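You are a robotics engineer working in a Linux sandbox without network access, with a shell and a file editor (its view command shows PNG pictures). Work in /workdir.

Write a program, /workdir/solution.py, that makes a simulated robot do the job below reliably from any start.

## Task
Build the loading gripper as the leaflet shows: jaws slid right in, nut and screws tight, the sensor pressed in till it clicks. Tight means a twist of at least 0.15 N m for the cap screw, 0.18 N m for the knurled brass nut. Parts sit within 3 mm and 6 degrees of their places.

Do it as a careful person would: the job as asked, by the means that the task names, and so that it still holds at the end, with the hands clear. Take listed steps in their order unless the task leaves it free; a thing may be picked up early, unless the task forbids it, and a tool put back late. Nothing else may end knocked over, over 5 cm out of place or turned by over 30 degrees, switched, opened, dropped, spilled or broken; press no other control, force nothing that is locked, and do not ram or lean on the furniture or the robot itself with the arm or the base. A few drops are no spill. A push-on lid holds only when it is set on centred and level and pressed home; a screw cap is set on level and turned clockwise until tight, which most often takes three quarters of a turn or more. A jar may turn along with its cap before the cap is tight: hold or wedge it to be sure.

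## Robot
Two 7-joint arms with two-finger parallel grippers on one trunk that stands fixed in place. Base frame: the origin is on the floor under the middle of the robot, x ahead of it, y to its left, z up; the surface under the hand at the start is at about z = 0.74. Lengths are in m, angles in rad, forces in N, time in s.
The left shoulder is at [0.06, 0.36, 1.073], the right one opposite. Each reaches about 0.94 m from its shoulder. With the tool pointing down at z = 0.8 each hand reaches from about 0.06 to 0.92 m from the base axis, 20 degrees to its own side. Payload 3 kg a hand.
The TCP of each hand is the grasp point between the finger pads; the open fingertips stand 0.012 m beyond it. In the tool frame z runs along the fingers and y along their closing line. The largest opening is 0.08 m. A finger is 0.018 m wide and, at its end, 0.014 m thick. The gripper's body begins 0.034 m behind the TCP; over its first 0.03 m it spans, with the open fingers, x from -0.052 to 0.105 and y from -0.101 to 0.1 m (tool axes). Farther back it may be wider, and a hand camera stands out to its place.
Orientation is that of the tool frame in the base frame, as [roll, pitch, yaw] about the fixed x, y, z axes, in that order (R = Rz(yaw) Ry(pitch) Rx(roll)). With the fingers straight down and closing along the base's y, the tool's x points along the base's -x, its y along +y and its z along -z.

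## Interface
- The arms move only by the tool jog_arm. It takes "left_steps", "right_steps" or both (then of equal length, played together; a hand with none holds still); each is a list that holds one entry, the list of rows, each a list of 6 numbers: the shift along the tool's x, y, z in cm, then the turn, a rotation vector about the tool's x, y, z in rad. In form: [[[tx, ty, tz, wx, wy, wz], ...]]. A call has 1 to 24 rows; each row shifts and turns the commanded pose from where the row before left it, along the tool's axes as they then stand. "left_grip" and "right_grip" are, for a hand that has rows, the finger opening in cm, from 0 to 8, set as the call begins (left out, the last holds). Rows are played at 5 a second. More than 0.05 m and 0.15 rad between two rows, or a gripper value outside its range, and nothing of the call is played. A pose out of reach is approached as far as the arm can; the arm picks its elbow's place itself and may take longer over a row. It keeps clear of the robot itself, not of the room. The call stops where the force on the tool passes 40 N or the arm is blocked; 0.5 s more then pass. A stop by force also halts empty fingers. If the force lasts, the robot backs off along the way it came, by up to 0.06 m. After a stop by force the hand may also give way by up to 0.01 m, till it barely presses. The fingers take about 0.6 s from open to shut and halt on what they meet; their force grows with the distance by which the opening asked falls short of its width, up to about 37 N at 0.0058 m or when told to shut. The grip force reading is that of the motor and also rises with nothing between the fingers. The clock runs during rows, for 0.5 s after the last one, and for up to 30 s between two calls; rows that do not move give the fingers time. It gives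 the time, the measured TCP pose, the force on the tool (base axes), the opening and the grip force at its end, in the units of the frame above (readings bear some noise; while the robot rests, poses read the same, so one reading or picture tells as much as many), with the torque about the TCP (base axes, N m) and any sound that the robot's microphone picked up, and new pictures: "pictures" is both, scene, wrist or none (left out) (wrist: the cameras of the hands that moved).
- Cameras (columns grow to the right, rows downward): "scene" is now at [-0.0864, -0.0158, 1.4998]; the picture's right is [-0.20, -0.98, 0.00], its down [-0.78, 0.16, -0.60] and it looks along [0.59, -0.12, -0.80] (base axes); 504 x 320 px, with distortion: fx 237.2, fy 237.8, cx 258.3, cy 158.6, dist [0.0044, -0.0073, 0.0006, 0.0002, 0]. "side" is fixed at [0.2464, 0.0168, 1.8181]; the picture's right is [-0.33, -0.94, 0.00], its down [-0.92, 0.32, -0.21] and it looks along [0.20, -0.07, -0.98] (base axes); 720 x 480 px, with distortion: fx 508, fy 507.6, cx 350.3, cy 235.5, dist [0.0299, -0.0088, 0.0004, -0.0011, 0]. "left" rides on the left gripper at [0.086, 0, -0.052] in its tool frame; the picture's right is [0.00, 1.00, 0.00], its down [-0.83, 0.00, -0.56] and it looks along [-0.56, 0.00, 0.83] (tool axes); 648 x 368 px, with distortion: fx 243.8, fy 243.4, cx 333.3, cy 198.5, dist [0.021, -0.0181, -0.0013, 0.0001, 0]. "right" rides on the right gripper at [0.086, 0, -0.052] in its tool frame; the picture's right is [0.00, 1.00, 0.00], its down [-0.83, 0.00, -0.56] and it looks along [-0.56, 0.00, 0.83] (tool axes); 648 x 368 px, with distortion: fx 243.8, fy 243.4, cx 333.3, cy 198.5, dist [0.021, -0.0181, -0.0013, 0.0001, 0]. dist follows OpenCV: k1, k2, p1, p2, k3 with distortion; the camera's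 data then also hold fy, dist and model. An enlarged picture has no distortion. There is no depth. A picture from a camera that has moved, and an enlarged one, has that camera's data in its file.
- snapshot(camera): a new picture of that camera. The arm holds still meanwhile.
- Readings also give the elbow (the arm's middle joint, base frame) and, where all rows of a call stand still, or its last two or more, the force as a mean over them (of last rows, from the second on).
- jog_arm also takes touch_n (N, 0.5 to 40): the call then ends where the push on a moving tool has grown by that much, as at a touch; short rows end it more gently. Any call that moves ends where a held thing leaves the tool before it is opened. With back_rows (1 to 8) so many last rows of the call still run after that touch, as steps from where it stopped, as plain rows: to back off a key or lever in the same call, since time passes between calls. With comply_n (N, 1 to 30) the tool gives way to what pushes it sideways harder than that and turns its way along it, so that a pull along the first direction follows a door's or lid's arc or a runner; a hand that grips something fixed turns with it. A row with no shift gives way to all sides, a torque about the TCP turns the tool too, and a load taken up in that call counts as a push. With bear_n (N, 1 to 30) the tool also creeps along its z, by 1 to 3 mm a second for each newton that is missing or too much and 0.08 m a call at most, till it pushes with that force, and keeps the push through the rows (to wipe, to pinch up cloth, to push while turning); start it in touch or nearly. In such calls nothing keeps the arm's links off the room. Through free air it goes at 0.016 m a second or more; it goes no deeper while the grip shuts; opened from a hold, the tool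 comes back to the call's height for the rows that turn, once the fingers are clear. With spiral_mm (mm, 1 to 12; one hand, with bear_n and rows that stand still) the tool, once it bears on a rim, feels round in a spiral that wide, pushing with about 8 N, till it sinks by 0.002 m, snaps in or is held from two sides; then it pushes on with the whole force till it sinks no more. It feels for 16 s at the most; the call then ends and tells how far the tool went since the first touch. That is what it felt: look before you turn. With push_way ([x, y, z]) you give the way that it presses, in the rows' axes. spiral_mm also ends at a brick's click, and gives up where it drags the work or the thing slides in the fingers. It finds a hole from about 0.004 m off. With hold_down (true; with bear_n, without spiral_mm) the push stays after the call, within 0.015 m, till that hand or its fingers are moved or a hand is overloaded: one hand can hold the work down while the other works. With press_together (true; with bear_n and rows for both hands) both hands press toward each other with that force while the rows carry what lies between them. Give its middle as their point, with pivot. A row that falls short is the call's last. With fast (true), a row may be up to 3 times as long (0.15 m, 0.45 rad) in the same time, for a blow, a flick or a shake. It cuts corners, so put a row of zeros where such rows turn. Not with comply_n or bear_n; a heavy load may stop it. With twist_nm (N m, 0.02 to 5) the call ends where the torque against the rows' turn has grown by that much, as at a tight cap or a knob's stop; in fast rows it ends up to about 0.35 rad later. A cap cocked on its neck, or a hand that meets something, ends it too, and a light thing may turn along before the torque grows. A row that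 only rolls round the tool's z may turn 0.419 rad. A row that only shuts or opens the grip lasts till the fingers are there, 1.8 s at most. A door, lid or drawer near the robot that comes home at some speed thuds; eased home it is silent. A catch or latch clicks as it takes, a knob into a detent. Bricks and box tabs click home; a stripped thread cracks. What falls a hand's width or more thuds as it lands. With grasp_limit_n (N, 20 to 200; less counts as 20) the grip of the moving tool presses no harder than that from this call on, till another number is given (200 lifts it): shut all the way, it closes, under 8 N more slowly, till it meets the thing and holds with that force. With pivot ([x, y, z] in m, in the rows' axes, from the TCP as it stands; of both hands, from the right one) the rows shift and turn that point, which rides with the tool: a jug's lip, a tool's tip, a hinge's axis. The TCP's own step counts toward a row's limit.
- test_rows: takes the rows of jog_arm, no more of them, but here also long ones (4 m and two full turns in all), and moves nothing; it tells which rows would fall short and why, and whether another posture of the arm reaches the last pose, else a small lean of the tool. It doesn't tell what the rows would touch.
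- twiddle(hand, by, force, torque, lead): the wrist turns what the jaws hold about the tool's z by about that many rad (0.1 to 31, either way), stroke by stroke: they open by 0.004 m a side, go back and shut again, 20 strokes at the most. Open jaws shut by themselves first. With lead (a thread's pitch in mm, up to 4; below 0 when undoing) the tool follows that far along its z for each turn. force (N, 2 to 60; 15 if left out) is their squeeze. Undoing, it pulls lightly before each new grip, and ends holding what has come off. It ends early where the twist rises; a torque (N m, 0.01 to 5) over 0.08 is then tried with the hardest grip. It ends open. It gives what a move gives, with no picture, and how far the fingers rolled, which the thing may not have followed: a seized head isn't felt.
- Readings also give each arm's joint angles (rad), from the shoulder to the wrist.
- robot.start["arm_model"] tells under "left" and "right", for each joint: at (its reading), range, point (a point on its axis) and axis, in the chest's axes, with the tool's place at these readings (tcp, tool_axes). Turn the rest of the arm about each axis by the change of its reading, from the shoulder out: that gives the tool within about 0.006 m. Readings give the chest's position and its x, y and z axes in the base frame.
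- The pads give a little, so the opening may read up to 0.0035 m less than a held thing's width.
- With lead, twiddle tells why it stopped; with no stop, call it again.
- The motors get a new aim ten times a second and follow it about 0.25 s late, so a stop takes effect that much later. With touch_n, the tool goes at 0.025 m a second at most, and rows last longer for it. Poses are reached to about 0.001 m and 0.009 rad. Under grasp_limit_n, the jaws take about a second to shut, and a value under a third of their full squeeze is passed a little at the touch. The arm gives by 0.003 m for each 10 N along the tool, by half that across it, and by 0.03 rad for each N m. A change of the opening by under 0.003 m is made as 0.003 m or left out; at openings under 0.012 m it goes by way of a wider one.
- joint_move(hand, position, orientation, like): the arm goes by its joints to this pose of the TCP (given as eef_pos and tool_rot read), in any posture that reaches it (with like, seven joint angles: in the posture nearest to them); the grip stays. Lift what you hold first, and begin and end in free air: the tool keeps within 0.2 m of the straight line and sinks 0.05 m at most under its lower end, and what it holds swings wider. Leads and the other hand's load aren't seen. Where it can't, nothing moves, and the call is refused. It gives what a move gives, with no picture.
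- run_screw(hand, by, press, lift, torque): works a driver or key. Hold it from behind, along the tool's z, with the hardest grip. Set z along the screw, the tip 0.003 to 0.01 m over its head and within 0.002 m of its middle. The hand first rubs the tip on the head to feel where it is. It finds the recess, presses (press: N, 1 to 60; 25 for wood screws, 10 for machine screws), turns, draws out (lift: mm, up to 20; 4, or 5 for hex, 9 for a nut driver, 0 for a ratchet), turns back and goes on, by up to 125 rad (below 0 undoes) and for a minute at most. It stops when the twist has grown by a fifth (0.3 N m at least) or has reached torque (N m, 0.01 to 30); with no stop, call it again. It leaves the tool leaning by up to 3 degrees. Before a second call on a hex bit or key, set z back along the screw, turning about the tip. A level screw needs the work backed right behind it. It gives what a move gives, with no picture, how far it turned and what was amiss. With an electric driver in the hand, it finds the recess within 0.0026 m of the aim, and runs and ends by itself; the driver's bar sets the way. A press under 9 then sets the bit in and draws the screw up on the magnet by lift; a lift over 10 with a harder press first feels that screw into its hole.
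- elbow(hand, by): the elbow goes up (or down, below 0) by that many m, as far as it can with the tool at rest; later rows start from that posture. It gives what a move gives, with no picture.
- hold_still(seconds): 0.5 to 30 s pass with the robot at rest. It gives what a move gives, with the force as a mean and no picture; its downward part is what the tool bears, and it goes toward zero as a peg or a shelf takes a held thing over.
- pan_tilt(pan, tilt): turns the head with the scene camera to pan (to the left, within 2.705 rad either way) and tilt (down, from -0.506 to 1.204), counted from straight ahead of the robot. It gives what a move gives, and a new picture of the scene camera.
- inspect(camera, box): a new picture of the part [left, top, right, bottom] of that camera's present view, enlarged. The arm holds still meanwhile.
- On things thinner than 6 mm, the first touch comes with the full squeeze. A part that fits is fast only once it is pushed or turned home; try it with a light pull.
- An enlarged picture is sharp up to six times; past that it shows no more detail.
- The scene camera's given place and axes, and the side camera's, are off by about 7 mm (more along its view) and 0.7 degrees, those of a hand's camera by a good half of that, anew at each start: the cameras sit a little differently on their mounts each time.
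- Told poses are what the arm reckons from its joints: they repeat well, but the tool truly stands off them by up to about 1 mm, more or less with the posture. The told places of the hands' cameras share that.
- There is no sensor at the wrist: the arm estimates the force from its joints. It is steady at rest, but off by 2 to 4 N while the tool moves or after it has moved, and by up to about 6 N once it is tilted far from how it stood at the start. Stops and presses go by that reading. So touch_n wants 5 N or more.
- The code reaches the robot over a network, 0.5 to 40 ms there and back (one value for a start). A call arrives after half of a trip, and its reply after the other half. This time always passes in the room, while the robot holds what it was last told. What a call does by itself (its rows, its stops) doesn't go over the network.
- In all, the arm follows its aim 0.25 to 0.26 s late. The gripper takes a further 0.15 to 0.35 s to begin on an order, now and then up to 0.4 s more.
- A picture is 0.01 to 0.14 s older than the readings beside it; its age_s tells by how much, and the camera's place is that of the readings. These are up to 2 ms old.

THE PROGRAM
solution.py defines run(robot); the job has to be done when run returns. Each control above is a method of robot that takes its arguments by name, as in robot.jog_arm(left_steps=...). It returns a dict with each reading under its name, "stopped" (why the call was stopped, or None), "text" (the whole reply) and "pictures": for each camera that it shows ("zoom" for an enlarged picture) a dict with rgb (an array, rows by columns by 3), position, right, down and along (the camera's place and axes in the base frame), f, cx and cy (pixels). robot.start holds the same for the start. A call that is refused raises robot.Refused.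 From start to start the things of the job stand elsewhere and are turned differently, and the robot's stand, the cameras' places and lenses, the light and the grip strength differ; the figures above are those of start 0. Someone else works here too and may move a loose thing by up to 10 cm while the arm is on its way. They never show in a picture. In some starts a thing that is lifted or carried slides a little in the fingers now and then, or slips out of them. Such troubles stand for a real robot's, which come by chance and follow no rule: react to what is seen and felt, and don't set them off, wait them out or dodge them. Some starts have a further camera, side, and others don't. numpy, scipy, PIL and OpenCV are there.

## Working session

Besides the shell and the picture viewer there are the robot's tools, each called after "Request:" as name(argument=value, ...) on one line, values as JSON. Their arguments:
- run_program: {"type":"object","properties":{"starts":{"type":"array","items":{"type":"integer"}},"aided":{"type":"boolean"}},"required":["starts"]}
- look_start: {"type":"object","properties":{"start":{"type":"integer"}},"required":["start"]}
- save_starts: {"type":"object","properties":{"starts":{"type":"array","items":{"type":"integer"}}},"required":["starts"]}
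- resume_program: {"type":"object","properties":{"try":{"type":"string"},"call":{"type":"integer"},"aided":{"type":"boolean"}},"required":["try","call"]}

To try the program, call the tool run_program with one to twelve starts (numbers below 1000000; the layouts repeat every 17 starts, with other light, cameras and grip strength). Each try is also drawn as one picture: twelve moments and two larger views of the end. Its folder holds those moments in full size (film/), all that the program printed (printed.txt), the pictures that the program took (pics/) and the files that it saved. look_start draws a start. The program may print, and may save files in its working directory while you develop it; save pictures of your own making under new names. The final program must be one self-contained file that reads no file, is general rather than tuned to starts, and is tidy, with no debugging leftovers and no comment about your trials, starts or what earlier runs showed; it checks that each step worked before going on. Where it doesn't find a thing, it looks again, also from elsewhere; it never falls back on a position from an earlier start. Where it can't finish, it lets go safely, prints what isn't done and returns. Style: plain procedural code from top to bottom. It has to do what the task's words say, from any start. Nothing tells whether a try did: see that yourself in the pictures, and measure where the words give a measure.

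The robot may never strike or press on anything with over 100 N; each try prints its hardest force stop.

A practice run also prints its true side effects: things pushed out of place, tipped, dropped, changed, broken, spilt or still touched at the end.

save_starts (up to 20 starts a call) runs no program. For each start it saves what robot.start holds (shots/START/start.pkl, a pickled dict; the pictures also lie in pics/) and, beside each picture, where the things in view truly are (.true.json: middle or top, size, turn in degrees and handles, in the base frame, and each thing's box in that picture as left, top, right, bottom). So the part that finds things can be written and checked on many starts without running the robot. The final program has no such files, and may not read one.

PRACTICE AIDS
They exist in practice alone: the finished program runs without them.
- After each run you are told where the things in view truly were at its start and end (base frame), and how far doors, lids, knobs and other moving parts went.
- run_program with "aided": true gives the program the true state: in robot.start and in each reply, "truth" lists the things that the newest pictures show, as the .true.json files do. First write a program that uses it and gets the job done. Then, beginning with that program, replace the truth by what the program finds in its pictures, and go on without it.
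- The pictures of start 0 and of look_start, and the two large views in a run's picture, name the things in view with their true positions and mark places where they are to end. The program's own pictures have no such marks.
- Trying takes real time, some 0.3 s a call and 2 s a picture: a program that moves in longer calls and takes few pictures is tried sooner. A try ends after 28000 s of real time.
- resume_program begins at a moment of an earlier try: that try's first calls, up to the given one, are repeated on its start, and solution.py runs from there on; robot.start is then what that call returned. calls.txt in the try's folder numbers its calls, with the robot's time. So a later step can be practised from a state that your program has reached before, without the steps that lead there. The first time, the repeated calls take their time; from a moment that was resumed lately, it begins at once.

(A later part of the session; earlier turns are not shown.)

```bash
cd /workdir; cat src/55_plan.py src/60_carry.py src/70_steps.py; for f in debug e4 env t5; do echo "## $f"; cat dev/$f.py; done; cat dev/build.sh
```

```text
# ---------------------------------------------------------------- choosing hand and grip

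# Ways to hold each kind: a point on it (mm), the closing line, the width there (mm), the angles (degrees) about that line
# at which the hand may come, the places on the pads (x, z in mm) for that point, and a cost.
LEANS, ALL_ROUND = (0, -15, 15, -30, 30, -45, 45), range(-180, 180, 15)
DEEP, TIP = [(0, 4), (0, 7)], [(0, 7), (-4.5, 7.5), (4.5, 7.5)]
HOLDS = {'ring': [((0, 0, 17), Y, 32, LEANS, DEEP, 0), ((0, 0, 12), Y, 32, range(-60, 61, 15), DEEP, 0.5)],
         'buffer': [((0, 0, 7.5), Y, 26, range(-60, 61, 15), [(0, 5.5)] + TIP, 0)],
         'nut': [((0, 0, 6.5), Y, 26.6, range(-60, 61, 15), TIP, 0)],
         'star': [((0, 0, 10), Y, 23, (0,), [(0, 8.3)], 0), ((0, 0, 10.5), Y, 23, LEANS[1:5], [(-4, 9), (4, 9)], 1.5),
                  ((30, 0, 3), Y, 9.4, ALL_ROUND, [(0, 10), (-7, 10), (7, 10)], 2)],
         'jaw': [((0, 0, 22), Y, 18.1, LEANS, [(0, 6)] + TIP[1:], 0), ((12, 0, 22), Y, 18.1, LEANS, [(0, 6)] + TIP[1:], 0.4),
                 ((-12, 0, 22), Y, 18.1, LEANS[:1], [(0, 6)], 0.8), ((0, 0, 15), X, 52, ALL_ROUND, TIP, 1)],
         'finger': [((-21.5, 0, 36), Y, 22, range(-75, 76, 15), DEEP[:1], 0), ((4, 0, 5.5), Y, 22, LEANS, TIP, 0.5),
                    ((-21.5, 0, 18), Y, 22, ALL_ROUND, TIP, 1), ((-3, 0, 5), X, 46, ALL_ROUND, TIP, 1)],
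         'screw': [((0, 0, 21), Y, 13, np.arange(-180, 180, 7.5), [(0, 9), (-3, 9), (3, 9), (-5, 9), (5, 9)], 0)],
         'sensor': [((0, 0, 37), Y, 15.8, np.arange(-112.5, 113, 7.5), [(0, 3)] + TIP, 0)]}
PLAY = 5 * MM  # between each open finger and the thing
SPINS = [turn(Z * angle * DEG) for angle in range(0, 360, 15)]


def make_grips(kind):
    """Tool poses in the thing's axes that leave the thing itself clear of the hand."""
    grips, shape = [], SHAPES[kind]
    cloud = np.vstack([shape['edges'][:, :3], shape['corners']])
    for point, line, width, angles, spots, cost in HOLDS[kind]:
        boxes = np.array(finger_boxes((width + 0.7) * MM, width * MM + 2 * PLAY) + HAND_BOXES) * MM
        for angle in angles:
            for closing in (line, -line):
                axes, coming = shift(*np.array(point) * MM), apply(turn(line * angle * DEG), -Z)
                axes[:3, :3] = np.c_[np.cross(closing, coming), closing, coming]
                for x, z in spots:
                    pose = axes @ shift(-x * MM, 0, -z * MM)
                    local = apply(inv(pose), cloud)[:, None]
                    if not ((local > boxes[..., 0]) & (local < boxes[..., 1])).all(2).any():
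                        grips.append((pose, width * MM, cost + 0.05 * abs(x) + 0.03 * z, angle == 0 and line is Y, x * MM))
    return dict(zip(('pose', 'width', 'cost', 'straight', 'aside'), map(np.array, zip(*grips))))


GRIPS = {kind: make_grips(kind) for kind in HOLDS}


def alike(kind, pose):
    """All the poses in which the thing looks and works the same."""
    period = KINDS[kind][2]
    if period:
        return [pose @ turn(Z * angle * DEG) for angle in range(0, 360, period)]
    if abs(pose[2, 2]) < 0.9:
        pose = pose @ turn(Z * np.arctan2(pose[2, 1], pose[2, 0]))
    flipped = [pose @ shift(z=2 * SHAPES[kind]['middle'][2]) @ turn(X * np.pi)] if kind in ('ring', 'buffer', 'nut') else []
    return [one @ spin for one in [pose] + flipped for spin in SPINS]


def site(poses, lifts=(0,), **more):
    """A place where a thing is taken or left.

    lifts: heights over it (mm) at which the thing may be let go; sweep: other poses, relative to the thing's, that the hand
    passes there; grips: a test for the grips that will do; on: the thing that it lies on."""
    return {'poses': np.array(poses), 'lifts': lifts, 'sweep': [np.eye(4)], 'grips': None, 'on': None, **more}


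def crowding(poses, widths, reliefs):
    """A cost for how near the hand comes to other things in each pose; endless where it would touch."""
    costs = np.zeros(len(poses))
    for width in set(widths):
        rows = np.flatnonzero(widths == width)
        fingers = headroom(reliefs, carried(poses[rows], box_points(finger_boxes(width, width + 2 * PLAY), 3))) > 0.45 * MM
        costs[rows] = np.array([np.inf, 2, 0.8, 0.25, 0])[fingers.sum(1)]
    rows = np.flatnonzero(np.isfinite(costs))
    palm = headroom(reliefs[1:], carried(poses[rows], PALM_POINTS))
    costs[rows] += np.where(palm[:, 0] < 0.5 * MM, np.inf, np.clip(1 - palm[:, 1] / (8 * MM), 0, 2) + 0.4 * (palm[:, 2] < 8 * MM))
    return costs


def hover_over(pose):
    return raised(pose, max(0.06, state['table'] + 0.19 - pose[2, 3]))


def rate(kind, place, reliefs, wanted=None):
    """For each hand and grip: the cost of holding the thing at that place, the thing's pose then, and the joint angles."""
    grips = GRIPS[kind]
    count = len(grips['pose'])
    wanted = np.ones((2, count), bool) if wanted is None else wanted
    tools = place['poses'][:, None] @ grips['pose']
    fit = (tools[..., 2, 2] < -np.cos(77 * DEG)) & (np.abs(tools[..., 2, 1]) < 0.2) & wanted.any(0)
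    if place['grips']:
        fit &= place['grips'](grips, tools)
    ways, rows = np.nonzero(fit)
    poses, costs = place['poses'][ways], np.full(len(rows), np.inf)
    for lift in place['lifts']:
        todo = np.flatnonzero(~np.isfinite(costs))
        poses[todo] = raised(place['poses'][ways[todo]], lift * MM)
        costs[todo] = 0.08 * lift + np.max([crowding(poses[todo] @ step @ grips['pose'][rows[todo]], grips['width'][rows[todo]],
                                                     reliefs) for step in place['sweep']], axis=0)
    costs += grips['cost'][rows] / 2 + 1.2 * np.arccos(np.clip(-tools[ways, rows, 2, 2], -1, 1)) ** 2
    best = {'cost': np.full((2, count), np.inf), 'pose': np.zeros((2, count, 4, 4)), 'joints': np.zeros((2, count, 7)), 'site': place}
    for h, hand in enumerate(HANDS):
        free = np.flatnonzero(np.isfinite(costs) & wanted[h, rows])
        if not len(free):
            continue
        held = grips['pose'][rows[free]]
        joints, margin = postures(hand, poses[free] @ held)
        for other in [poses[free] @ step @ held for step in place['sweep'][1:]] + [np.array([*map(hover_over, poses[free] @ held)])]:
            margin = np.minimum(margin, postures(hand, other, joints, 14)[1])
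        margin[headroom(reliefs[-1:], arm_points(hand, joints))[:, 0] < 0] = -1
        total = np.where(margin < 0.06, np.inf, costs[free] + 3 * np.maximum(0.45 - margin, 0) + 0.08 * np.abs(joints[:, 6] - 0.8))
        for i in np.argsort(-total):
            best['cost'][h, rows[free[i]]], best['pose'][h, rows[free[i]]] = total[i], poses[free[i]]
            best['joints'][h, rows[free[i]]] = joints[i]
    return best


def rack_sites(thing):
    if thing['kind'] not in ('screw', 'sensor') or thing['at'] == 'rack':
        return []
    return [site(alike(thing['kind'], seat), (0.5, 4, 7, 9, 11), on=rack, at='rack', entry=(RACK_TOP * MM + state['table'] - seat[2, 3]))
            for rack in things_of('rack') for seat in rack_seats(thing['kind'], rack['pose'])
            if all(np.linalg.norm((other['pose'] - seat)[:2, 3]) > 10 * MM for other in things_of('screw', 'sensor', at='rack'))]


def table_sites(thing, reliefs, spots=2):
    """Open places on the table, in front of the body and on the thing's side of it, with the thing turned every way."""
    kind, body, sites = thing['kind'], pose_of('chuck')[:2, 3], []
    room = cv2.distanceTransform(np.uint8(reliefs[0] == 0), cv2.DIST_L2, 3) * MM
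    grid = body + np.stack(np.meshgrid(np.arange(-0.19, 0.03, 0.01), np.arange(-0.32, 0.33, 0.01)), -1).reshape(-1, 2)
    room = room[tuple(np.int32((grid - RELIEF_CORNER) / MM).T)] - SHAPES[kind]['radius']
    aims = [(0.47, 0), (0.48, 0.22 * np.sign(thing['pose'][1, 3]))][:spots]
    lying = [face for face in FACES[kind] if abs(apply(turn(rotvec(thing['pose'])), unit(np.array(face)))[2] + 1) < 0.02]
    faces = FACES[kind][:1] + (FACES[kind][1:4] if kind in ('jaw', 'finger') and lying != FACES[kind][:1] else [])
    for aim in aims:
        spot = grid[np.argmax(np.minimum(room, 0.06) - 0.2 * np.linalg.norm(grid - aim, axis=1))]
        for face in faces:
            rest = resting(kind, face)
            for yaw in range(0, max(KINDS[kind][2] if abs(rest[2, 2]) > 0.999 else 360, 1), 60):
                sites.append(site(alike(kind, shift(*spot, state['table']) @ turn(Z * yaw * DEG) @ rest), (0.3,), at='table', entry=0))
    return sites


def plan(thing, goal):
    """The first leg of the cheapest way to the goal: hand, grip, and the ratings of its two ends."""
    kind, reliefs = thing['kind'], relief(thing)
    start, end = rate(kind, site(alike(kind, thing['pose'])), reliefs), rate(kind, goal, reliefs)
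    start['cost'] += [[0.3 * (np.linalg.norm(gap(tool(hand), parking(hand))[:3]) < 0.05)] for hand in HANDS]
    ends, togo = [end], [0.0]
    for enough, more in ((5, []), (12, rack_sites(thing)), (np.inf, None)):
        ends += [rate(kind, place, reliefs) for place in (table_sites(thing, reliefs) if more is None else more)]
        togo += [np.inf] * (len(ends) - len(togo))
        for _ in range(3):
            togo = [0.0] + [min(np.min(a['cost'] + b['cost']) + 3 + rest for b, rest in zip(ends, togo)) for a in ends[1:]]
        totals = np.array([start['cost'] + b['cost'] + rest for b, rest in zip(ends, togo)])
        if totals.min() < enough:
            i, h, g = np.unravel_index(totals.argmin(), totals.shape)
            note('plan', kind, HANDS[h], 'to', ends[i]['site']['at'], round(totals.min(), 2), start['cost'][h, g].round(2), ends[i]['cost'][h, g].round(2),
                 'tilts', [round(np.arccos(min(1, -(e['pose'][h, g] @ GRIPS[kind]['pose'][g])[2, 2])) / DEG) for e in (start, ends[i])], 'grip', GRIPS[kind]['pose'][g][:3, 3] / MM)
            return {'hand': HANDS[h], 'grip': GRIPS[kind]['pose'][g], 'width': GRIPS[kind]['width'][g], 'site': ends[i]['site'],
                    'from': start['pose'][h, g], 'from joints': start['joints'][h, g],
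                    'to': ends[i]['pose'][h, g], 'to joints': ends[i]['joints'][h, g]}
    raise Trouble(f'no hand can take the {kind} to its place')


# ---------------------------------------------------------------- taking and leaving things

def arrive(hand, target, speed=0.1, tolerance=0.3 * MM, **options):
    """A straight move in free air, trimmed till the hand is there."""
    for _ in range(4):
        reply = move(hand, target, speed, **options)
        if reply['stopped']:
            raise Trouble(f'the {hand} hand met something: {reply["stopped"]}')
        miss = gap(tool(hand), target)
        if np.linalg.norm(miss[:3]) < tolerance and np.linalg.norm(miss[3:]) < 20 * tolerance:
            break
        options.pop('opening', None)
    note('  arrive', _, miss / MM)
    if np.linalg.norm(miss[:3]) > max(2 * MM, 3 * tolerance):
        raise Trouble(f'the {hand} hand cannot get there')


def creep(hand, target, speed, force=6.0):
    """A slow straight move that ends at a touch. Returns how far the hand stayed short of the target."""
    reply = move(hand, target, speed, touch_n=force)
    note('  creep', gap(tool(hand), target) / MM, reading(hand, 'force'), (reply['stopped'] or '')[:60], heard(reply))
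    return np.linalg.norm(gap(tool(hand), target)[:3])


def grip(hand, opening):
    jog(hand, [STILL], opening)
    return float(reading(hand, 'width'))


def heard(reply):
    return str(reply.get('sound', '')) + ' '.join(line for line in reply['text'].splitlines() if 'sound' in line.lower())


def close_up(hand, thing, margin=8 * MM, pose=None):
    return zoom_on(hand, apply(thing['pose'] if pose is None else pose, SHAPES[thing['kind']]['corners']), margin)


def resight_body(hand):
    """Measures the body afresh with this hand's camera; all that sits on it follows. Returns the picture."""
    chuck, shape = things_of('chuck')[0], SHAPES['chuck']
    view = zoom_on(hand, apply(chuck['pose'], shape['corners'][shape['corners'][:, 2] >= 0]), 0)
    seen, share = fit_pose(view, shape, chuck['pose'], [1 * MM] * 3 + [0.001, 0.001, 0.01], screens(view, chuck), 2 * MM)
    note('  body', gap(chuck['pose'], seen) / MM, round(share, 2))
    if share > 0.35:
        change = seen @ inv(chuck['pose'])
        for thing in state['things']:
            if thing['at'] == 'fitted' or thing['kind'] in ('chuck', 'holder', 'plate'):
                thing['pose'] = change @ thing['pose']
    return view


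def review(hand):
    """Looks whether the loose things in view are still where they were. Returns whether any has gone or come."""
    view, changed = photograph(hand, WIDE), False
    for thing in [thing for thing in state['things'] if thing['at'] in ('table', 'rack')]:
        shape, others = SHAPES[thing['kind']], screens(view, thing)
        if thing['at'] == 'table' and shown_share(view, shape, thing['pose'], others) > 0.85:
            seen = settle(view, shape, thing['pose'], others)
            score = likeness(view, shape, seen, others)
            if score < 0.3:
                note('  gone', thing['kind'], score)
                forget(thing)
                changed = True
    return changed


def sight_loose(hand, thing):
    """Measures a loose thing from near by."""
    view, shape = close_up(hand, thing), SHAPES[thing['kind']]
    others = screens(view, thing)
    seen = settle(view, shape, settle(view, shape, thing['pose'], others, 4 * MM), others, 1 * MM)
    score = edge_share(view, shape, seen, others)
    note('  sight', thing['kind'], gap(thing['pose'], seen) / MM, round(score, 2))
    show(view, shape, seen, others)
    if score < 0.35:
        forget(thing)
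        raise Trouble(f'the {thing["kind"]} is not where it was')
    change, thing['pose'] = seen @ inv(thing['pose']), seen
    return change


def take(thing, leg):
    hand, pose = leg['hand'], leg['from']
    travel(hand, hover_over(pose @ leg['grip']), leg['from joints'])
    if review(hand):
        raise Trouble('things have been moved')
    pose = sight_loose(hand, thing) @ pose
    grasp = pose @ leg['grip']
    arrive(hand, raised(grasp, 0.05), 0.2, 2 * MM, opening=leg['width'] + 2 * PLAY)
    arrive(hand, raised(grasp, 4 * MM), 0.06, 0.5 * MM)
    arrive(hand, grasp, 0.01, 0.4 * MM)
    aside = gap(tool(hand), grasp)[:3] * [1, 0, 1]
    width = grip(hand, 0)
    note('  grip', width / MM, reading(hand, 'grip_force'), reading(hand, 'force'))
    if not leg['width'] - 4 * MM < width < leg['width'] + 1.5 * MM:
        raise Trouble(f'the fingers missed the {thing["kind"]}')
    state['held'][hand] = (thing, shift(*aside) @ inv(leg['grip']))
    thing['at'] = 'hand'
    move(hand, raised(tool(hand), 0.03), 0.05)
    move(hand, hover_over(grasp), 0.15)
    sight_held(hand)


def sight_held(hand):
    """Measures how the held thing sits in the fingers."""
    thing, hold = state['held'][hand]
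    shape = SHAPES[thing['kind']]
    view = close_up(hand, thing, 4 * MM, tool(hand) @ hold)
    others, axes = screens(view, thing), view['tool'] @ shift(z=7 * MM)
    seen, share = fit_pose(view, shape, view['tool'] @ hold, [2 * MM, 0.3 * MM, 2 * MM, 0.01, 0.06, 0.01], others, 2 * MM, axes)
    note('  held', gap(axes, seen @ inv(view['tool'] @ hold) @ axes) / MM, round(share, 2), round(edge_share(view, shape, seen, others), 2))
    show(view, shape, seen, others)
    return inv(view['tool']) @ seen


def let_go(hand, pose, at):
    """Opens the fingers on a thing that then rests at this pose, and draws the hand up."""
    thing = state['held'].pop(hand)[0]
    grip(hand, reading(hand, 'width') + 2 * PLAY + 1 * MM)
    thing.update(pose=pose, at=at)
    move(hand, raised(tool(hand), 0.02), 0.05)
    move(hand, hover_over(tool(hand)), 0.15, opening=0.06)


def bring(leg):
    """Carries the held thing over its place and measures both. Returns the thing's pose for letting go, and at rest."""
    hand, place = leg['hand'], leg['site']
    base = place['on'] or {'pose': np.eye(4), 'at': 'table', 'kind': None}
    local, lift = inv(base['pose']) @ leg['to'], leg['to'][2, 3] - place['poses'][0][2, 3]
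    travel(hand, raised(leg['to'] @ leg['grip'], max(place['entry'] - lift, 0) + place.get('above', 0.045)), leg['to joints'])
    if base['at'] in ('fixed', 'fitted'):
        view = resight_body(hand)
    if base['kind'] not in (None, 'chuck'):
        view = close_up(hand, base, 4 * MM)
        shape, others = SHAPES[base['kind']], screens(view, base)
        seen = fit_pose(view, shape, base['pose'], [1 * MM, 1 * MM, 0.3 * MM, 0.002, 0.002, 0.02], others, 2 * MM)[0]
        note('  base', base['kind'], gap(base['pose'], seen) / MM, round(edge_share(view, shape, seen, others), 2))
        show(view, shape, seen, others)
        base['pose'] = seen
    sight_held(hand)
    return base['pose'] @ local, raised(base['pose'] @ local, -lift)


def lower(leg):
    """Sets the held thing down or puts it over or into what takes it."""
    hand, (pose, rest) = leg['hand'], bring(leg)
    back = inv(state['held'][hand][1])
    mouth = raised(rest, leg['site']['entry']) @ back
    arrive(hand, raised(mouth, 2.5 * MM), 0.04)
    if mouth[2, 3] - (pose @ back)[2, 3] > 6 * MM and creep(hand, raised(mouth, -3 * MM), 0.005) > 1.5 * MM:
        raise Trouble('it does not go in')
    if mouth[2, 3] - (pose @ back)[2, 3] > 10 * MM and creep(hand, raised(pose @ back, 2 * MM), 0.02, 8) > 2 * MM:
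        raise Trouble('it does not go down')
    if creep(hand, pose @ back, 0.004) > 1.5 * MM:
        raise Trouble('it does not go home')
    let_go(hand, rest, leg['site']['at'])


def slide_in(leg):
    """Sets the held jaw's nose on the ledge and slides it along its slot to the ring."""
    hand, pose = leg['hand'], bring(leg)[0]
    back = inv(state['held'][hand][1])
    arrive(hand, pose @ shift(51 * MM, 0, 3 * MM) @ back, 0.05)
    creep(hand, pose @ shift(51 * MM, 0, 0) @ back, 0.004)
    for out, speed in ((44, 0.005), (24, 0.015), (4, 0.015), (-0.5, 0.004)):
        if creep(hand, pose @ shift(out * MM) @ back, speed, 8) > 2 * MM:
            raise Trouble('the jaw sticks')
    let_go(hand, pose, 'fitted')


def check_fitted(hand, thing):
    resight_body(hand)
    view, shape = close_up(hand, thing), SHAPES[thing['kind']]
    others = screens(view, thing)
    seen = fit_pose(view, shape, thing['pose'], [2 * MM, 2 * MM, 2 * MM, 0.01, 0.01, 0.1], others, 3 * MM)[0]
    note('  fitted', thing['kind'], gap(thing['pose'], seen) / MM, round(edge_share(view, shape, seen, others), 2))
    show(view, shape, seen, others)
    return seen


def deliver(kind, goal, put):
    thing = [thing for thing in things_of(kind) if thing['at'] != 'fitted'][0]
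    while thing['at'] != 'fitted':
        leg = plan(thing, goal())
        take(thing, leg)
        (put if leg['site']['at'] == 'fitted' else lower)(leg)
    thing['pose'] = check_fitted(leg['hand'], thing)
    return thing


# ---------------------------------------------------------------- the steps of the leaflet

def slots():
    return [pose_of('chuck') @ turn(Z * angle * DEG) for angle in (0, 120, 240)]


def post_site(kind, height, lifts):
    poses = [pose_of('chuck') @ shift(z=height * MM) @ turn(Z * np.pi / 3) @ spin for spin in SPINS[::8 if kind == 'star' else 1]]
    return site(poses, lifts, on=things_of('chuck')[0], at='fitted', entry=(50.5 - height) * MM)


def jaw_site(slot):
    return site([slot @ shift(42 * MM)], sweep=[shift(x * MM) for x in (0, 25, 52)], on=things_of('chuck')[0], at='fitted', entry=0, above=0.08)


def nut_site():
    return site([pose_of('chuck') @ shift(z=60 * MM) @ spin for spin in SPINS], on=things_of('chuck')[0], at='fitted', entry=3.1 * MM,
                sweep=[turn(-Z * angle) for angle in (0, 1.0, 2.0, 3.0)], grips=lambda grips, tools: grips['straight'] & (grips['aside'] == 0))


def finger_site(jaw):
    return site([jaw['pose'] @ shift(6 * MM, 0, 27 * MM)], (0.2,), on=jaw, at='fitted', entry=7 * MM)


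STROKE = 33 * DEG


def screw_site(finger):
    def outward(grips, tools):
        return grips['straight'] & (apply(inv(finger['pose']), tools[..., :3, 3])[..., 0] > 4 * MM)
    return site([finger['pose'] @ shift(z=-7.5 * MM) @ spin for spin in SPINS[::12]], on=finger, at='fitted', entry=17 * MM,
                sweep=[turn(Z * angle) for angle in (0, -STROKE, STROKE)], grips=outward)


def sensor_site():
    holder = things_of('holder')[0]
    return site(alike('sensor', holder['pose'] @ shift(z=39 * MM)), (0, 3, 6), on=holder, at='fitted', entry=15 * MM)
## debug


import pickle, time
np.set_printoptions(precision=3, suppress=True, linewidth=200)
LOG = open('log.txt', 'w')
def note(*a):
    print(f"[{state['now'].get('clock', 0):.0f} c{state.get('calls', 0)}]", *a, file=LOG, flush=True)
def keep(name, data):
    if name == 'survey':
        data = [[{k: v for k, v in w.items() if k in ('rgb', 'camera', 'f', 'centre', 'hand', 'tool', 'opening', 'told', 'noise')} for w in vs] for vs in data]
    pickle.dump((data, {k: v for k, v in state.items() if k not in ('robot', 'now')}, list(TRUTH.values())), open(name + '.pkl', 'wb'))
TRUTH = {}
plain_call = call
def call(name, **a):
    r = plain_call(name, **a); state['calls'] = state.get('calls', 0) + 1
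    for t in r.get('truth', []): TRUTH[(t['name'], tuple(t['centre']))] = t
    return r
def show(view, shape, pose, others=()):
    im = (255 * (view['rgb'][..., ::-1] / 255) ** 0.8).astype(np.uint8).copy()
    p, t = seen_edges(view, shape, pose, others)
    if len(p):
        px, n, o, s = find_edges(view, pose, p, t, 3); m, w = choose_edges(o, s, 1.0)
        for (u, v), mm, ww in zip(px, m, w):
            cv2.circle(im, (int(u * 16), int(v * 16)), 14, (0, 255, 0) if abs(mm) < 1.5 and ww > .1 else (255, 0, 255), -1, cv2.LINE_AA, 4)
    cv2.imwrite(f"s{state['calls']:04d}.jpg", im)
    pickle.dump(({k: v for k, v in view.items() if k in ('rgb', 'camera', 'f', 'centre', 'hand', 'tool', 'opening')}, [k for k in SHAPES if SHAPES[k] is shape][0], pose,
                 [(t['kind'], t['pose'], t['at']) for t in state['things']], {h: (t['kind'], p) for h, (t, p) in state['held'].items()}), open(f"s{state['calls']:04d}.pkl", 'wb'))
def checkpoint(name):
    note('CHECKPOINT', name); keep(name, None)
def resume(robot, f):
    d, st, tr = pickle.load(open(f, 'rb')); state.update(st, robot=robot, now=robot.start)
## e4
def run(robot):
    begin(robot)
    survey(); checkpoint('c0')
    try:
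        deliver('ring',lambda:post_site('ring',0,(0.5,4,6,8,10)),lower); checkpoint('c1')
        for i in range(3):
            deliver('jaw',lambda:jaw_site(slots()[i]),slide_in); checkpoint(f'c2{i}')
        deliver('buffer',lambda:post_site('buffer',24,(0.5,4)),lower); checkpoint('c3')
        deliver('star',lambda:post_site('star',38,(0.3,)),lower); checkpoint('c4')
    except Trouble as e: note('TROUBLE',e); print(e)
## env
import sys,glob,pickle,time,json,os
for f in sorted(glob.glob('/workdir/src/[0-9]*.py')): exec(compile(open(f).read(),f,'exec'))
np.set_printoptions(precision=3,suppress=True,linewidth=170)
NAMES={'base jaw':'jaw','gripper finger':'finger','bronze ring':'ring','blue buffer':'buffer','pusher star':'star','cap screw':'screw','knurled brass nut':'nut','green sensor':'sensor','screw rack':'rack','key stand':'key'}
def survey(n):
    f=sorted(glob.glob(f'/workdir/runs/*_start{n}/survey.pkl'))[-1]
    o,t=pickle.load(open(f,'rb')); vs=[]
    for s in o:
        v=make_view(s['pic']); v.update(hand=s['hand'],tool=s['tool'],opening=0.08); vs.append(v)
    return vs,[(NAMES[x['name']],np.array(x['centre']),x) for x in t if x['name'] in NAMES]
def save(ims,cols,W=None,name='a'):
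    if W: ims=[cv2.resize(i,(W,i.shape[0]*W//i.shape[1]),interpolation=cv2.INTER_AREA if W<i.shape[1] else cv2.INTER_CUBIC) for i in ims]
    H=max(i.shape[0] for i in ims); Wm=max(i.shape[1] for i in ims); ims=[cv2.copyMakeBorder(i,0,H-i.shape[0],0,Wm-i.shape[1],0) for i in ims]
    while len(ims)%cols: ims.append(np.zeros_like(ims[0]))
    cv2.imwrite(f'/workdir/v/{name}.png',np.vstack([np.hstack(ims[i:i+cols]) for i in range(0,len(ims),cols)]))
def overlay(view,items,z=2,others=()):
    im=cv2.resize((255*(view['rgb'][...,::-1]/255)**0.8).astype(np.uint8),None,fx=z,fy=z,interpolation=cv2.INTER_CUBIC)
    for shape,pose in items:
        p,t=seen_edges(view,shape,pose,others)
        if len(p):
            px,n,o,s=find_edges(view,pose,p,t,3); m,w=choose_edges(o,s,1.0)
            for (u,v),mm,ww in zip(px,m,w):
                cv2.circle(im,(int(((u+.5)*z-.5)*16),int(((v+.5)*z-.5)*16)),12,(0,255,0) if abs(mm)<1.5 and ww>.1 else (255,0,255),-1,cv2.LINE_AA,4)
    return im
def note(*a): print(*a)
def keep(*a): pass
def restore(f):
    d,st,tr=pickle.load(open(f,'rb')); state.update(st); state['now']=st['start']; return d,tr
## t5
exec(open('/workdir/dev/env.py').read())
print({k:len(g['pose']) for k,g in GRIPS.items()})
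for f in sys.argv[1:]:
    (views,close),tr=restore(f)
    def prep(v):
        w=make_view(dict(rgb=v['rgb'],right=X,down=Y,along=Z,position=Z,f=v['f'],cx=0,cy=0)); w.update(v); return w
    views=[prep(v) for v in views]
    if len(state['things'])<6:
        n=note; note=lambda *a:0; take_stock(views); note=n
    def do(kind,mk):
        for i in range(4):
            th=[t for t in things_of(kind) if t['at']!='fitted'][0]; t0=time.time()
            try: leg=plan(th,mk())
            except Trouble as e: print('!!!',e); th['at']='fitted'; th['pose']=mk()['poses'][0]; return th
            print('      t',round(time.time()-t0,1),'lift',round((leg['to'][2,3]-leg['site']['poses'][0][2,3])/MM,1))
            th['pose']=placed(leg['to'],[*leg['to'][:2,3],leg['site']['poses'][0][2,3]]); th['at']=leg['site']['at']
            if th['at']=='fitted': return th
    do('ring',lambda:post_site('ring',0,(0.5,4,6,8,10)))
    jaws=[do('jaw',lambda:jaw_site(s)) for s in slots()]
    do('buffer',lambda:post_site('buffer',24,(0.5,4)))
    do('star',lambda:post_site('star',38,(0.3,)))
    do('nut',nut_site)['pose']=pose_of('chuck')@shift(z=.051)
    fs=[do('finger',lambda:finger_site(j)) for j in jaws]
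    for f in fs: do('screw',lambda:screw_site(f))
    do('sensor',sensor_site)
#!/bin/bash
# build.sh [dev files...]: joins the sources into solution.py
cd /workdir; cat src/[0-9]*.py "$@" > solution.py; python3 -c "import ast;ast.parse(open('/workdir/solution.py').read())"
```

View /workdir/start0/pics/000_side.png

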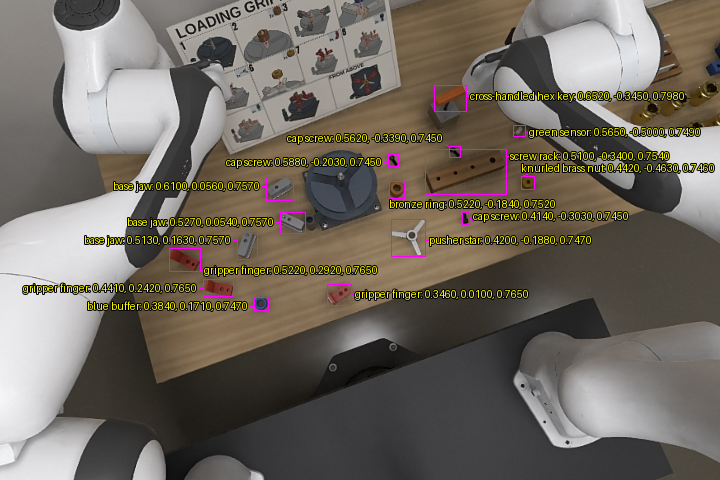

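```bash
cd /workdir; ls runs runs/002*/pics runs/003*/pics v | head -120; cat runs/014_start0/log.txt | grep -v found; cat runs/014_start0/calls.txt | cut -c1-200 | tail -22
```

```text
runs:
002_start0
003_start0
004_start0
005_start0
006_start0
007_start0
008_start0
009_start0
010_start0
011_start0
011_start10
011_start14
011_start2
011_start7
011_start8
012_start1
012_start11
012_start12
012_start13
012_start15
012_start16
012_start3
012_start4
012_start5
012_start6
012_start9
013_start0
013_start8
014_start0
015_start0

runs/002_start0/pics:
000_left.json
000_left.png
000_right.json
000_right.png
000_scene.json
000_scene.png
000_side.json
000_side.png
002_zoom.json
002_zoom.png
003_zoom.json
003_zoom.png
004_zoom.json
004_zoom.png

runs/003_start0/pics:
000_left.json
000_left.png
000_right.json
000_right.png
000_scene.json
000_scene.png
000_side.json
000_side.png
003_right.json
003_right.png
006_right.json
006_right.png

v:
a.png
bodyfit.pkl
leaf.png
o1.txt
o2.txt
side0.png
side1.png
side2.png
[29 c22] calibrate right [ 3.346 -0.381  0.307 -2.999  0.469 -0.275  2.329  1.315 -3.417 -5.163  0.346  1.344] [0.82  0.122 1.173 0.804 0.449 0.381] 5
[47 c33] calibrate left [-0.95  -0.439  1.002 -2.313  0.461 -3.031  0.806  0.192 -4.022 -2.993 -1.07  10.087] [1.072 0.895 0.656 0.389 0.453 0.499] 5
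[47 c33] CHECKPOINT c0
[47 c33] plan ring left to fitted 2.52 0.59 1.93 tilts [30, 30] grip [-3.5    0.    23.062]
[78 c36]   sight ring [  -0.304   -1.719    0.227   -0.601    0.657 -205.144] 0.95
[80 c37]   arrive 0 [-0.508 -0.326  0.326 -0.245 -1.436 -2.621]
[83 c41]   arrive 3 [ 0.178 -0.558 -0.436  4.446  3.561  1.722]
[86 c45]   arrive 3 [-0.127  0.21  -0.379 -2.746 -0.437 -1.756]
[88 c46]   grip 31.2 36.7 [1.  0.3 0.9]
[91 c49]   held [ 0.37  -0.192  1.306  2.673 27.696  1.565] 0.55 0.57
[94 c51]   body [-0.267 -0.01  -0.02  -0.024  0.105 -0.676] 0.9
[94 c52]   held [  1.839  -0.231   0.696   3.663 -33.324   2.303] 0.96 0.95
[98 c56]   arrive 3 [-0.24  -0.249 -0.226  1.27   1.695 -2.041]
[100 c57]   creep [ 0.005 -0.099  1.3    1.269  2.695 -2.044] [ 1.6 -0.3  1.1]  
[102 c58]   creep [-3.506 -0.598  8.868 -4.254 -4.29   7.48 ] [ 6.7 -3.  -3.5] stopped in row 9 (left hand): the force on the tool changed  
[102 c58] TROUBLE it does not go down
37 79.7 s jog_arm
38 81.0 s jog_arm
39 81.7 s jog_arm
40 82.4 s jog_arm
41 83.1 s jog_arm
42 84.0 s jog_arm
43 84.7 s jog_arm
44 85.5 s jog_arm
45 86.2 s jog_arm
46 88.0 s jog_arm
47 89.3 s jog_arm
48 91.0 s jog_arm
49 91.0 s inspect
50 94.2 s joint_move
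51 94.2 s inspect
52 94.3 s inspect
53 96.1 s jog_arm
54 96.8 s jog_arm
55 97.5 s jog_arm
56 98.2 s jog_arm
57 99.9 s jog_arm
58 102.2 s jog_arm
```

View /workdir/v/leaf.png

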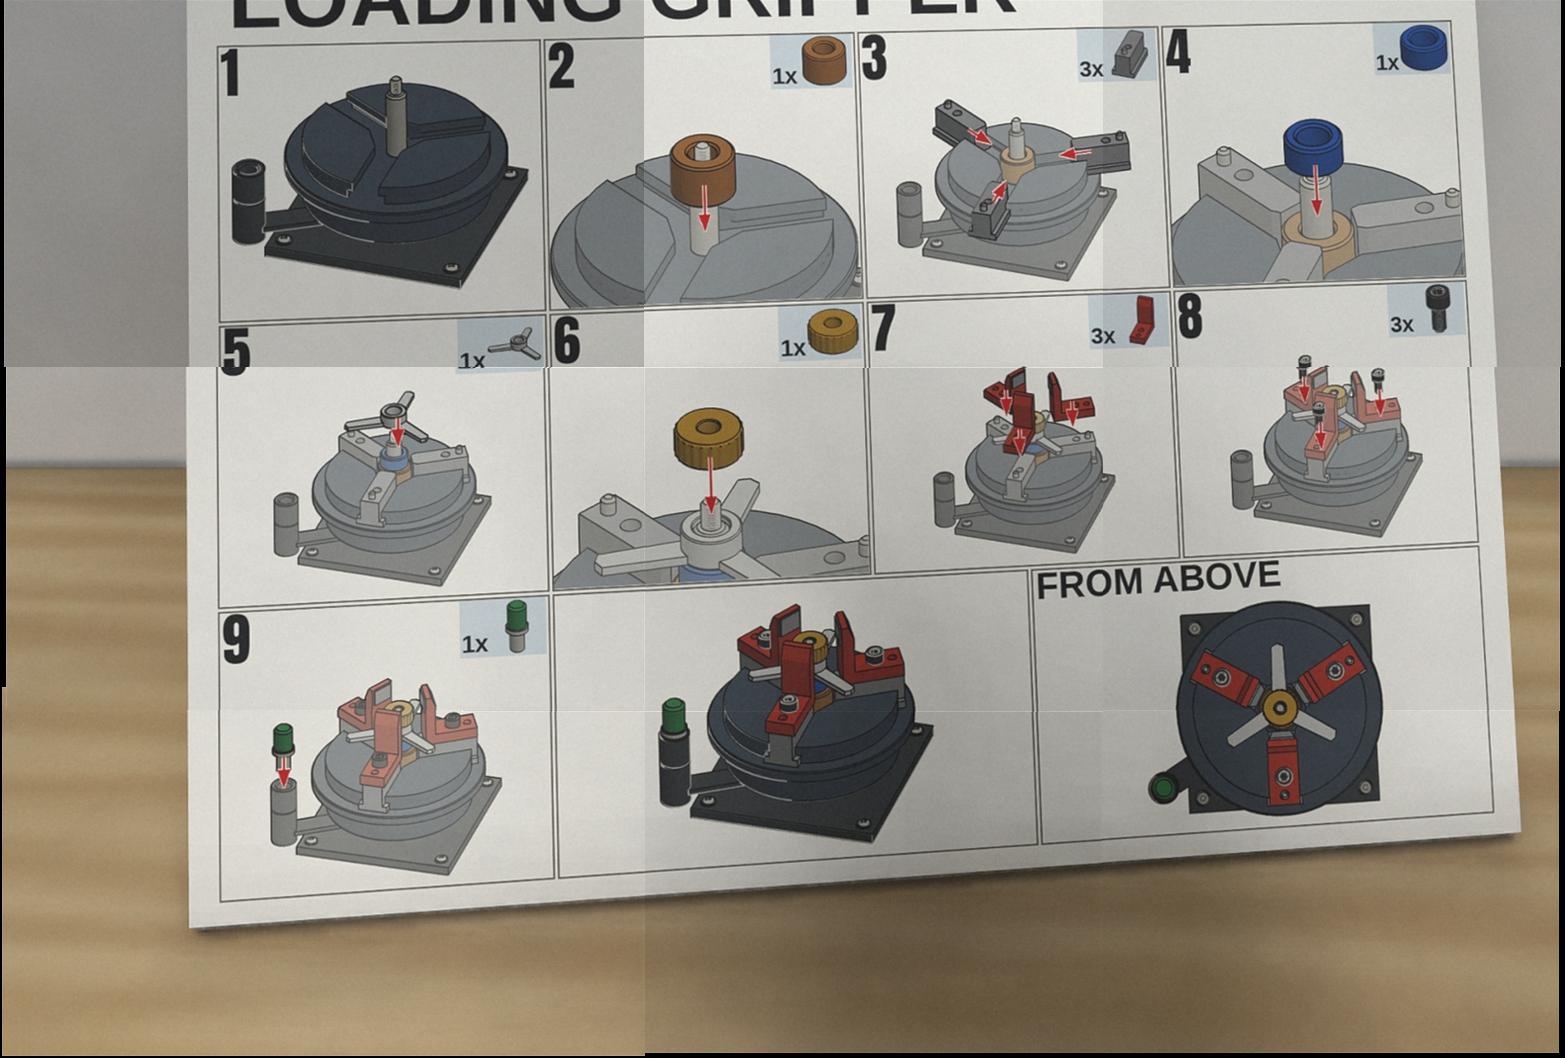

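```bash
cd /workdir; cat dev/e1.py; for r in 007 008 009 010; do echo "== $r"; wc runs/${r}_start0/printed.txt; done; cut -c1-170 runs/009_start0/printed.txt | head -70
```

```text
def run(robot):
    begin(robot); h='right'
    jmove(robot,'left',[0.45,0.5,1.08],DOWN)
    jmove(robot,h,[0.42,-0.1,0.9],DOWN)
    def J(rows,tag,**kw):
        p0,R0=pose(h); r=note(robot.jog_arm(right_steps=[rows],**kw)); p,R=pose(h)
        print(tag,'d',(R0.T@(p-p0)*1000).round(1),(Rot.from_matrix(R0.T@R).as_rotvec()*1000).round(0),'z',p[2],'F',r[h+'_force'],'T',r[h+'_torque'],r['clock'],(r['stopped'] or '')[:90]); return r
    move(robot,h,[0.42,-0.08,0.756],DOWN,grip=0)
    r=J([[0,0,0.06,0,0,0]]*15,'touch',touch_n=6)
    J([[0]*6]*3,'zero');J([[0,0,-0.4,0,0,0]],'z-4')
    r=J([[0]*6]*10,'bear',bear_n=6);J([[0]*6]*3,'zero');J([[0,0,-0.4,0,0,0]],'z-4')
    r=J([[0,0,0.1,0,0,0]]*7,'plain');J([[0]*6]*3,'zero')
    move(robot,h,[0.42,-0.08,0.86],DOWN)
    move(robot,h,[0.505,-0.0705,0.86],DOWN,grip=0.06)
    move(robot,h,[0.486,-0.0705,0.85],DOWN,grip=0.0)
    move(robot,h,[0.49,-0.0705,0.815],DOWN)
    z=zoom_at(robot,h,[0.52,-0.07,0.81],0.04); keep(h,z,'x')
    move(robot,h,[0.49,-0.0705,0.85],DOWN)
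    move(robot,h,[0.49,-0.055,0.85],DOWN,grip=0.0)
    move(robot,h,[0.478,-0.03,0.85],DOWN,grip=0.0)
    move(robot,h,[0.478,-0.03,0.799],DOWN,grip=0.0)
    r=J([[-0.07,0,0,0,0,0]]*20,'side',touch_n=8)
    r=J([[0,-0.3,0,0,0,0]]*5,'rub',bear_n=10,push_way=[-0.85,-0.5,0])
    J([[0.5,0,0,0,0,0]]*2,'back')
    J([[0,0,-3,0,0,0]]*3,'up')
    z=zoom_at(robot,h,[0.55,-0.07,0.81],0.06); keep(h,z,'x')
== 007
  15  280 1902 runs/007_start0/printed.txt
== 008
  6 105 717 runs/008_start0/printed.txt
== 009
  48  983 4712 runs/009_start0/printed.txt
== 010
  15  340 1684 runs/010_start0/printed.txt
jm [-0.3448 -0.4126  0.      2.4751 -0.      1.0791 -0.3449] 0.0 [-0.333, -0.414, -0.012, 2.477, -0.003, 1.079, -0.344] 2.1
jm [0.5878 0.0614 0.     2.5018 0.     0.5785 0.5879] 0.0 [0.419, 0.063, 0.168, 2.501, -0.021, 0.579, 0.604] 4.0
zero d [-0.3 -0.2 -0.3] [-2. -2.  0.] z 0.9 F [-0.4, -0.8, 0.0] T [-0.02, -0.11, -0.01] 4.7 None
zero d [-0.1  0.   0. ] [0. 0. 0.] z 0.9 F [-0.4, -0.8, 0.0] T [-0.01, -0.11, 0.0] 5.4 None
zero d [ 0.1 -0.  -0. ] [0. 0. 0.] z 0.9 F [-0.4, -0.8, 0.0] T [-0.02, -0.11, 0.0] 6.1 None
x+.2 d [-0.1  0.   0. ] [0. 0. 0.] z 0.9 F [-0.4, -0.8, 0.0] T [-0.02, -0.11, 0.0] 6.8 None
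x+.2 d [ 0.1 -0.  -0. ] [0. 0. 0.] z 0.9 F [-0.4, -0.8, 0.0] T [-0.01, -0.11, 0.0] 7.5 None
x+.2 d [0.9 0.2 0.3] [0. 0. 0.] z 0.8997 F [-0.3, -0.9, -0.5] T [0.01, -0.02, -0.12] 8.2 None
x+.2 d [-0.1  0.   0. ] [0. 0. 0.] z 0.8997 F [-0.3, -0.9, -0.5] T [0.01, -0.03, -0.13] 8.9 None
x+.2 d [-0.  -0.1 -0. ] [0. 0. 0.] z 0.8997 F [-0.4, -0.9, -0.5] T [0.02, -0.03, -0.12] 9.7 None
x+.2 d [0. 0. 0.] [0. 0. 0.] z 0.8997 F [-0.3, -0.9, -0.5] T [0.01, -0.01, -0.12] 10.4 None
y-.2 d [0. 0. 0.] [0. 0. 0.] z 0.8997 F [-0.3, -0.9, -0.4] T [0.01, -0.02, -0.13] 11.1 None
y-.2 d [ 0.2 -0.8 -0.1] [0. 0. 0.] z 0.8998 F [-0.3, -0.8, -0.5] T [0.0, -0.04, -0.18] 11.8 None
y-.2 d [0.  0.1 0. ] [0. 0. 0.] z 0.8998 F [-0.2, -0.8, -0.6] T [0.0, -0.03, -0.18] 12.5 None
y-.2 d [0. 0. 0.] [0. 0. 0.] z 0.8998 F [-0.2, -0.8, -0.5] T [-0.01, -0.03, -0.18] 13.2 None
y-.2 d [0. 0. 0.] [0. 0. 0.] z 0.8998 F [-0.2, -0.8, -0.6] T [-0.01, -0.03, -0.17] 13.9 None
y-.2 d [0. 0. 0.] [0. 0. 0.] z 0.8998 F [-0.2, -0.8, -0.6] T [-0.01, -0.04, -0.18] 14.6 None
x-.5y+.5 d [0. 0. 0.] [0. 0. 0.] z 0.8998 F [-0.3, -0.7, -0.6] T [0.0, -0.04, -0.17] 15.3 None
x-.5y+.5 d [-0.9  0.3  0.1] [0. 0. 0.] z 0.8997 F [-0.7, -0.4, -0.9] T [-0.06, -0.03, -0.07] 16.1 None
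x-.5y+.5 d [-0.5  0.4 -0.2] [0. 0. 0.] z 0.8999 F [-0.5, -0.3, -0.9] T [0.05, -0.01, -0.02] 16.8 None
z20 d [-0.2  0.8 20.2] [0. 0. 0.] z 0.8797 F [-0.1, 1.0, -0.6] T [-0.09, 0.04, -0.13] 18.1 None
zero d [-0.1  0.  -0.1] [0. 0. 0.] z 0.8798 F [0.0, 1.0, -0.6] T [-0.1, 0.06, -0.13] 18.8 None
z-20 d [  0.3  -0.5 -19.9] [0. 0. 0.] z 0.8997 F [0.4, 1.0, -0.5] T [-0.16, 0.1, -0.17] 20.1 None
zero d [-0.1  0.   0. ] [0. 0. 0.] z 0.8997 F [0.4, 1.1, -0.5] T [-0.17, 0.1, -0.18] 20.8 None
z20 d [ 0.   0.4 19.5] [0. 0. 0.] z 0.8802 F [0.2, -0.4, 1.6] T [0.01, 0.07, 0.0] 23.3 None
zero d [ 0.1  0.  -0.1] [0. 0. 0.] z 0.8803 F [0.2, -0.4, 1.6] T [0.02, 0.07, 0.0] 24.0 None
z-80 d [  0.1  -0.1 -79.6] [0. 0. 0.] z 0.9599 F [1.3, -1.2, -0.7] T [0.07, 0.14, -0.08] 25.0 None
zero d [-0.  -0.1  0.1] [0. 0. 0.] z 0.9598 F [0.9, -1.4, -0.6] T [0.07, 0.09, -0.09] 25.7 None
z80 d [-0.2 -0.3 79. ] [0. 0. 0.] z 0.8808 F [-0.9, -0.2, -0.3] T [-0.08, 0.0, -0.12] 26.6 None
zero d [ 0.1 -0.1  1. ] [0. 0. 0.] z 0.8798 F [-0.4, 0.0, -0.4] T [-0.04, 0.02, -0.09] 27.3 None
zero d [ 0.   0.  -0.1] [0. 0. 0.] z 0.8799 F [-0.4, 0.0, -0.4] T [-0.04, 0.03, -0.08] 28.0 None
touch d [ 0.1  0.2 17.5] [0. 0. 0.] z 0.7525 F [0.5, 0.6, 0.2] T [-0.17, 0.05, -0.04] 32.2 stopped in row 11 (right hand): the force on the tool passed its limit at 40 N 
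: [0.2399, -0.2441, 1.32]
right joints allow a turn about the tool's z of: [2.269, -5.061]
chest position: [0.0, 0.0001, 1.073]
chest axes: [[1.0, 0.0, 0.0], [0.0, 1.0, 0.0], [0.0, 0.0, 1.0]]
head pan, tilt: [-0.201, 0.923]
stops so far: 1, the hardest at 40 N
stopped in row 11 (right hand): the force on the tool passed its limit at 40 N (the readings are from after the stop); the commanded pose is now the measured one
zero d [0.1 0.  0.3] [0. 0. 0.] z 0.7522 F [-0.1, 0.3, 0.4] T [-0.14, -0.07, -0.04] 33.4 None
z-1 d [ 0.1 -0.  -1. ] [-0. -2.  0.] z 0.7532 F [-0.2, 0.3, 0.0] T [-0.01, -0.06, -0.09] 34.1 None
z-1 d [-0.   0.1 -1.1] [0. 0. 0.] z 0.7543 F [-0.3, 0.5, -0.2] T [-0.1, -0.05, -0.09] 34.8 None
z-1 d [-0.  -0.1 -0.9] [0. 0. 0.] z 0.7552 F [-0.1, 0.6, -0.2] T [-0.1, -0.02, -0.11] 35.5 None
touch d [ 0.3 -0.2  5.3] [ 7. -2.  1.] z 0.8247 F [-0.5, 0.6, 0.9] T [-0.12, -0.04, -0.07] 41.7 stopped in row 5 (right hand): the force on the tool changed by as much as
side d [12.8 -0.1  0.2] [0. 0. 0.] z 0.8245 F [-1.4, 0.7, -0.6] T [-0.12, -0.14, -0.01] 43.5 None
zero d [-0.2  0.  -0. ] [-2. -0. -0.] z 0.8245 F [-1.5, 0.8, -0.6] T [-0.13, -0.14, -0.01] 44.6 None
back d [-2.   0.  -0.1] [0. 0. 0.] z 0.8246 F [-0.9, 0.0, -0.3] T [-0.1, -0.07, -0.05] 45.3 None
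up d [ -0.    0.2 -90. ] [-0. -2. -0.] z 0.9146 F [0.2, -1.3, 0.3] T [0.11, 0.07, -0.03] 46.4 None
```

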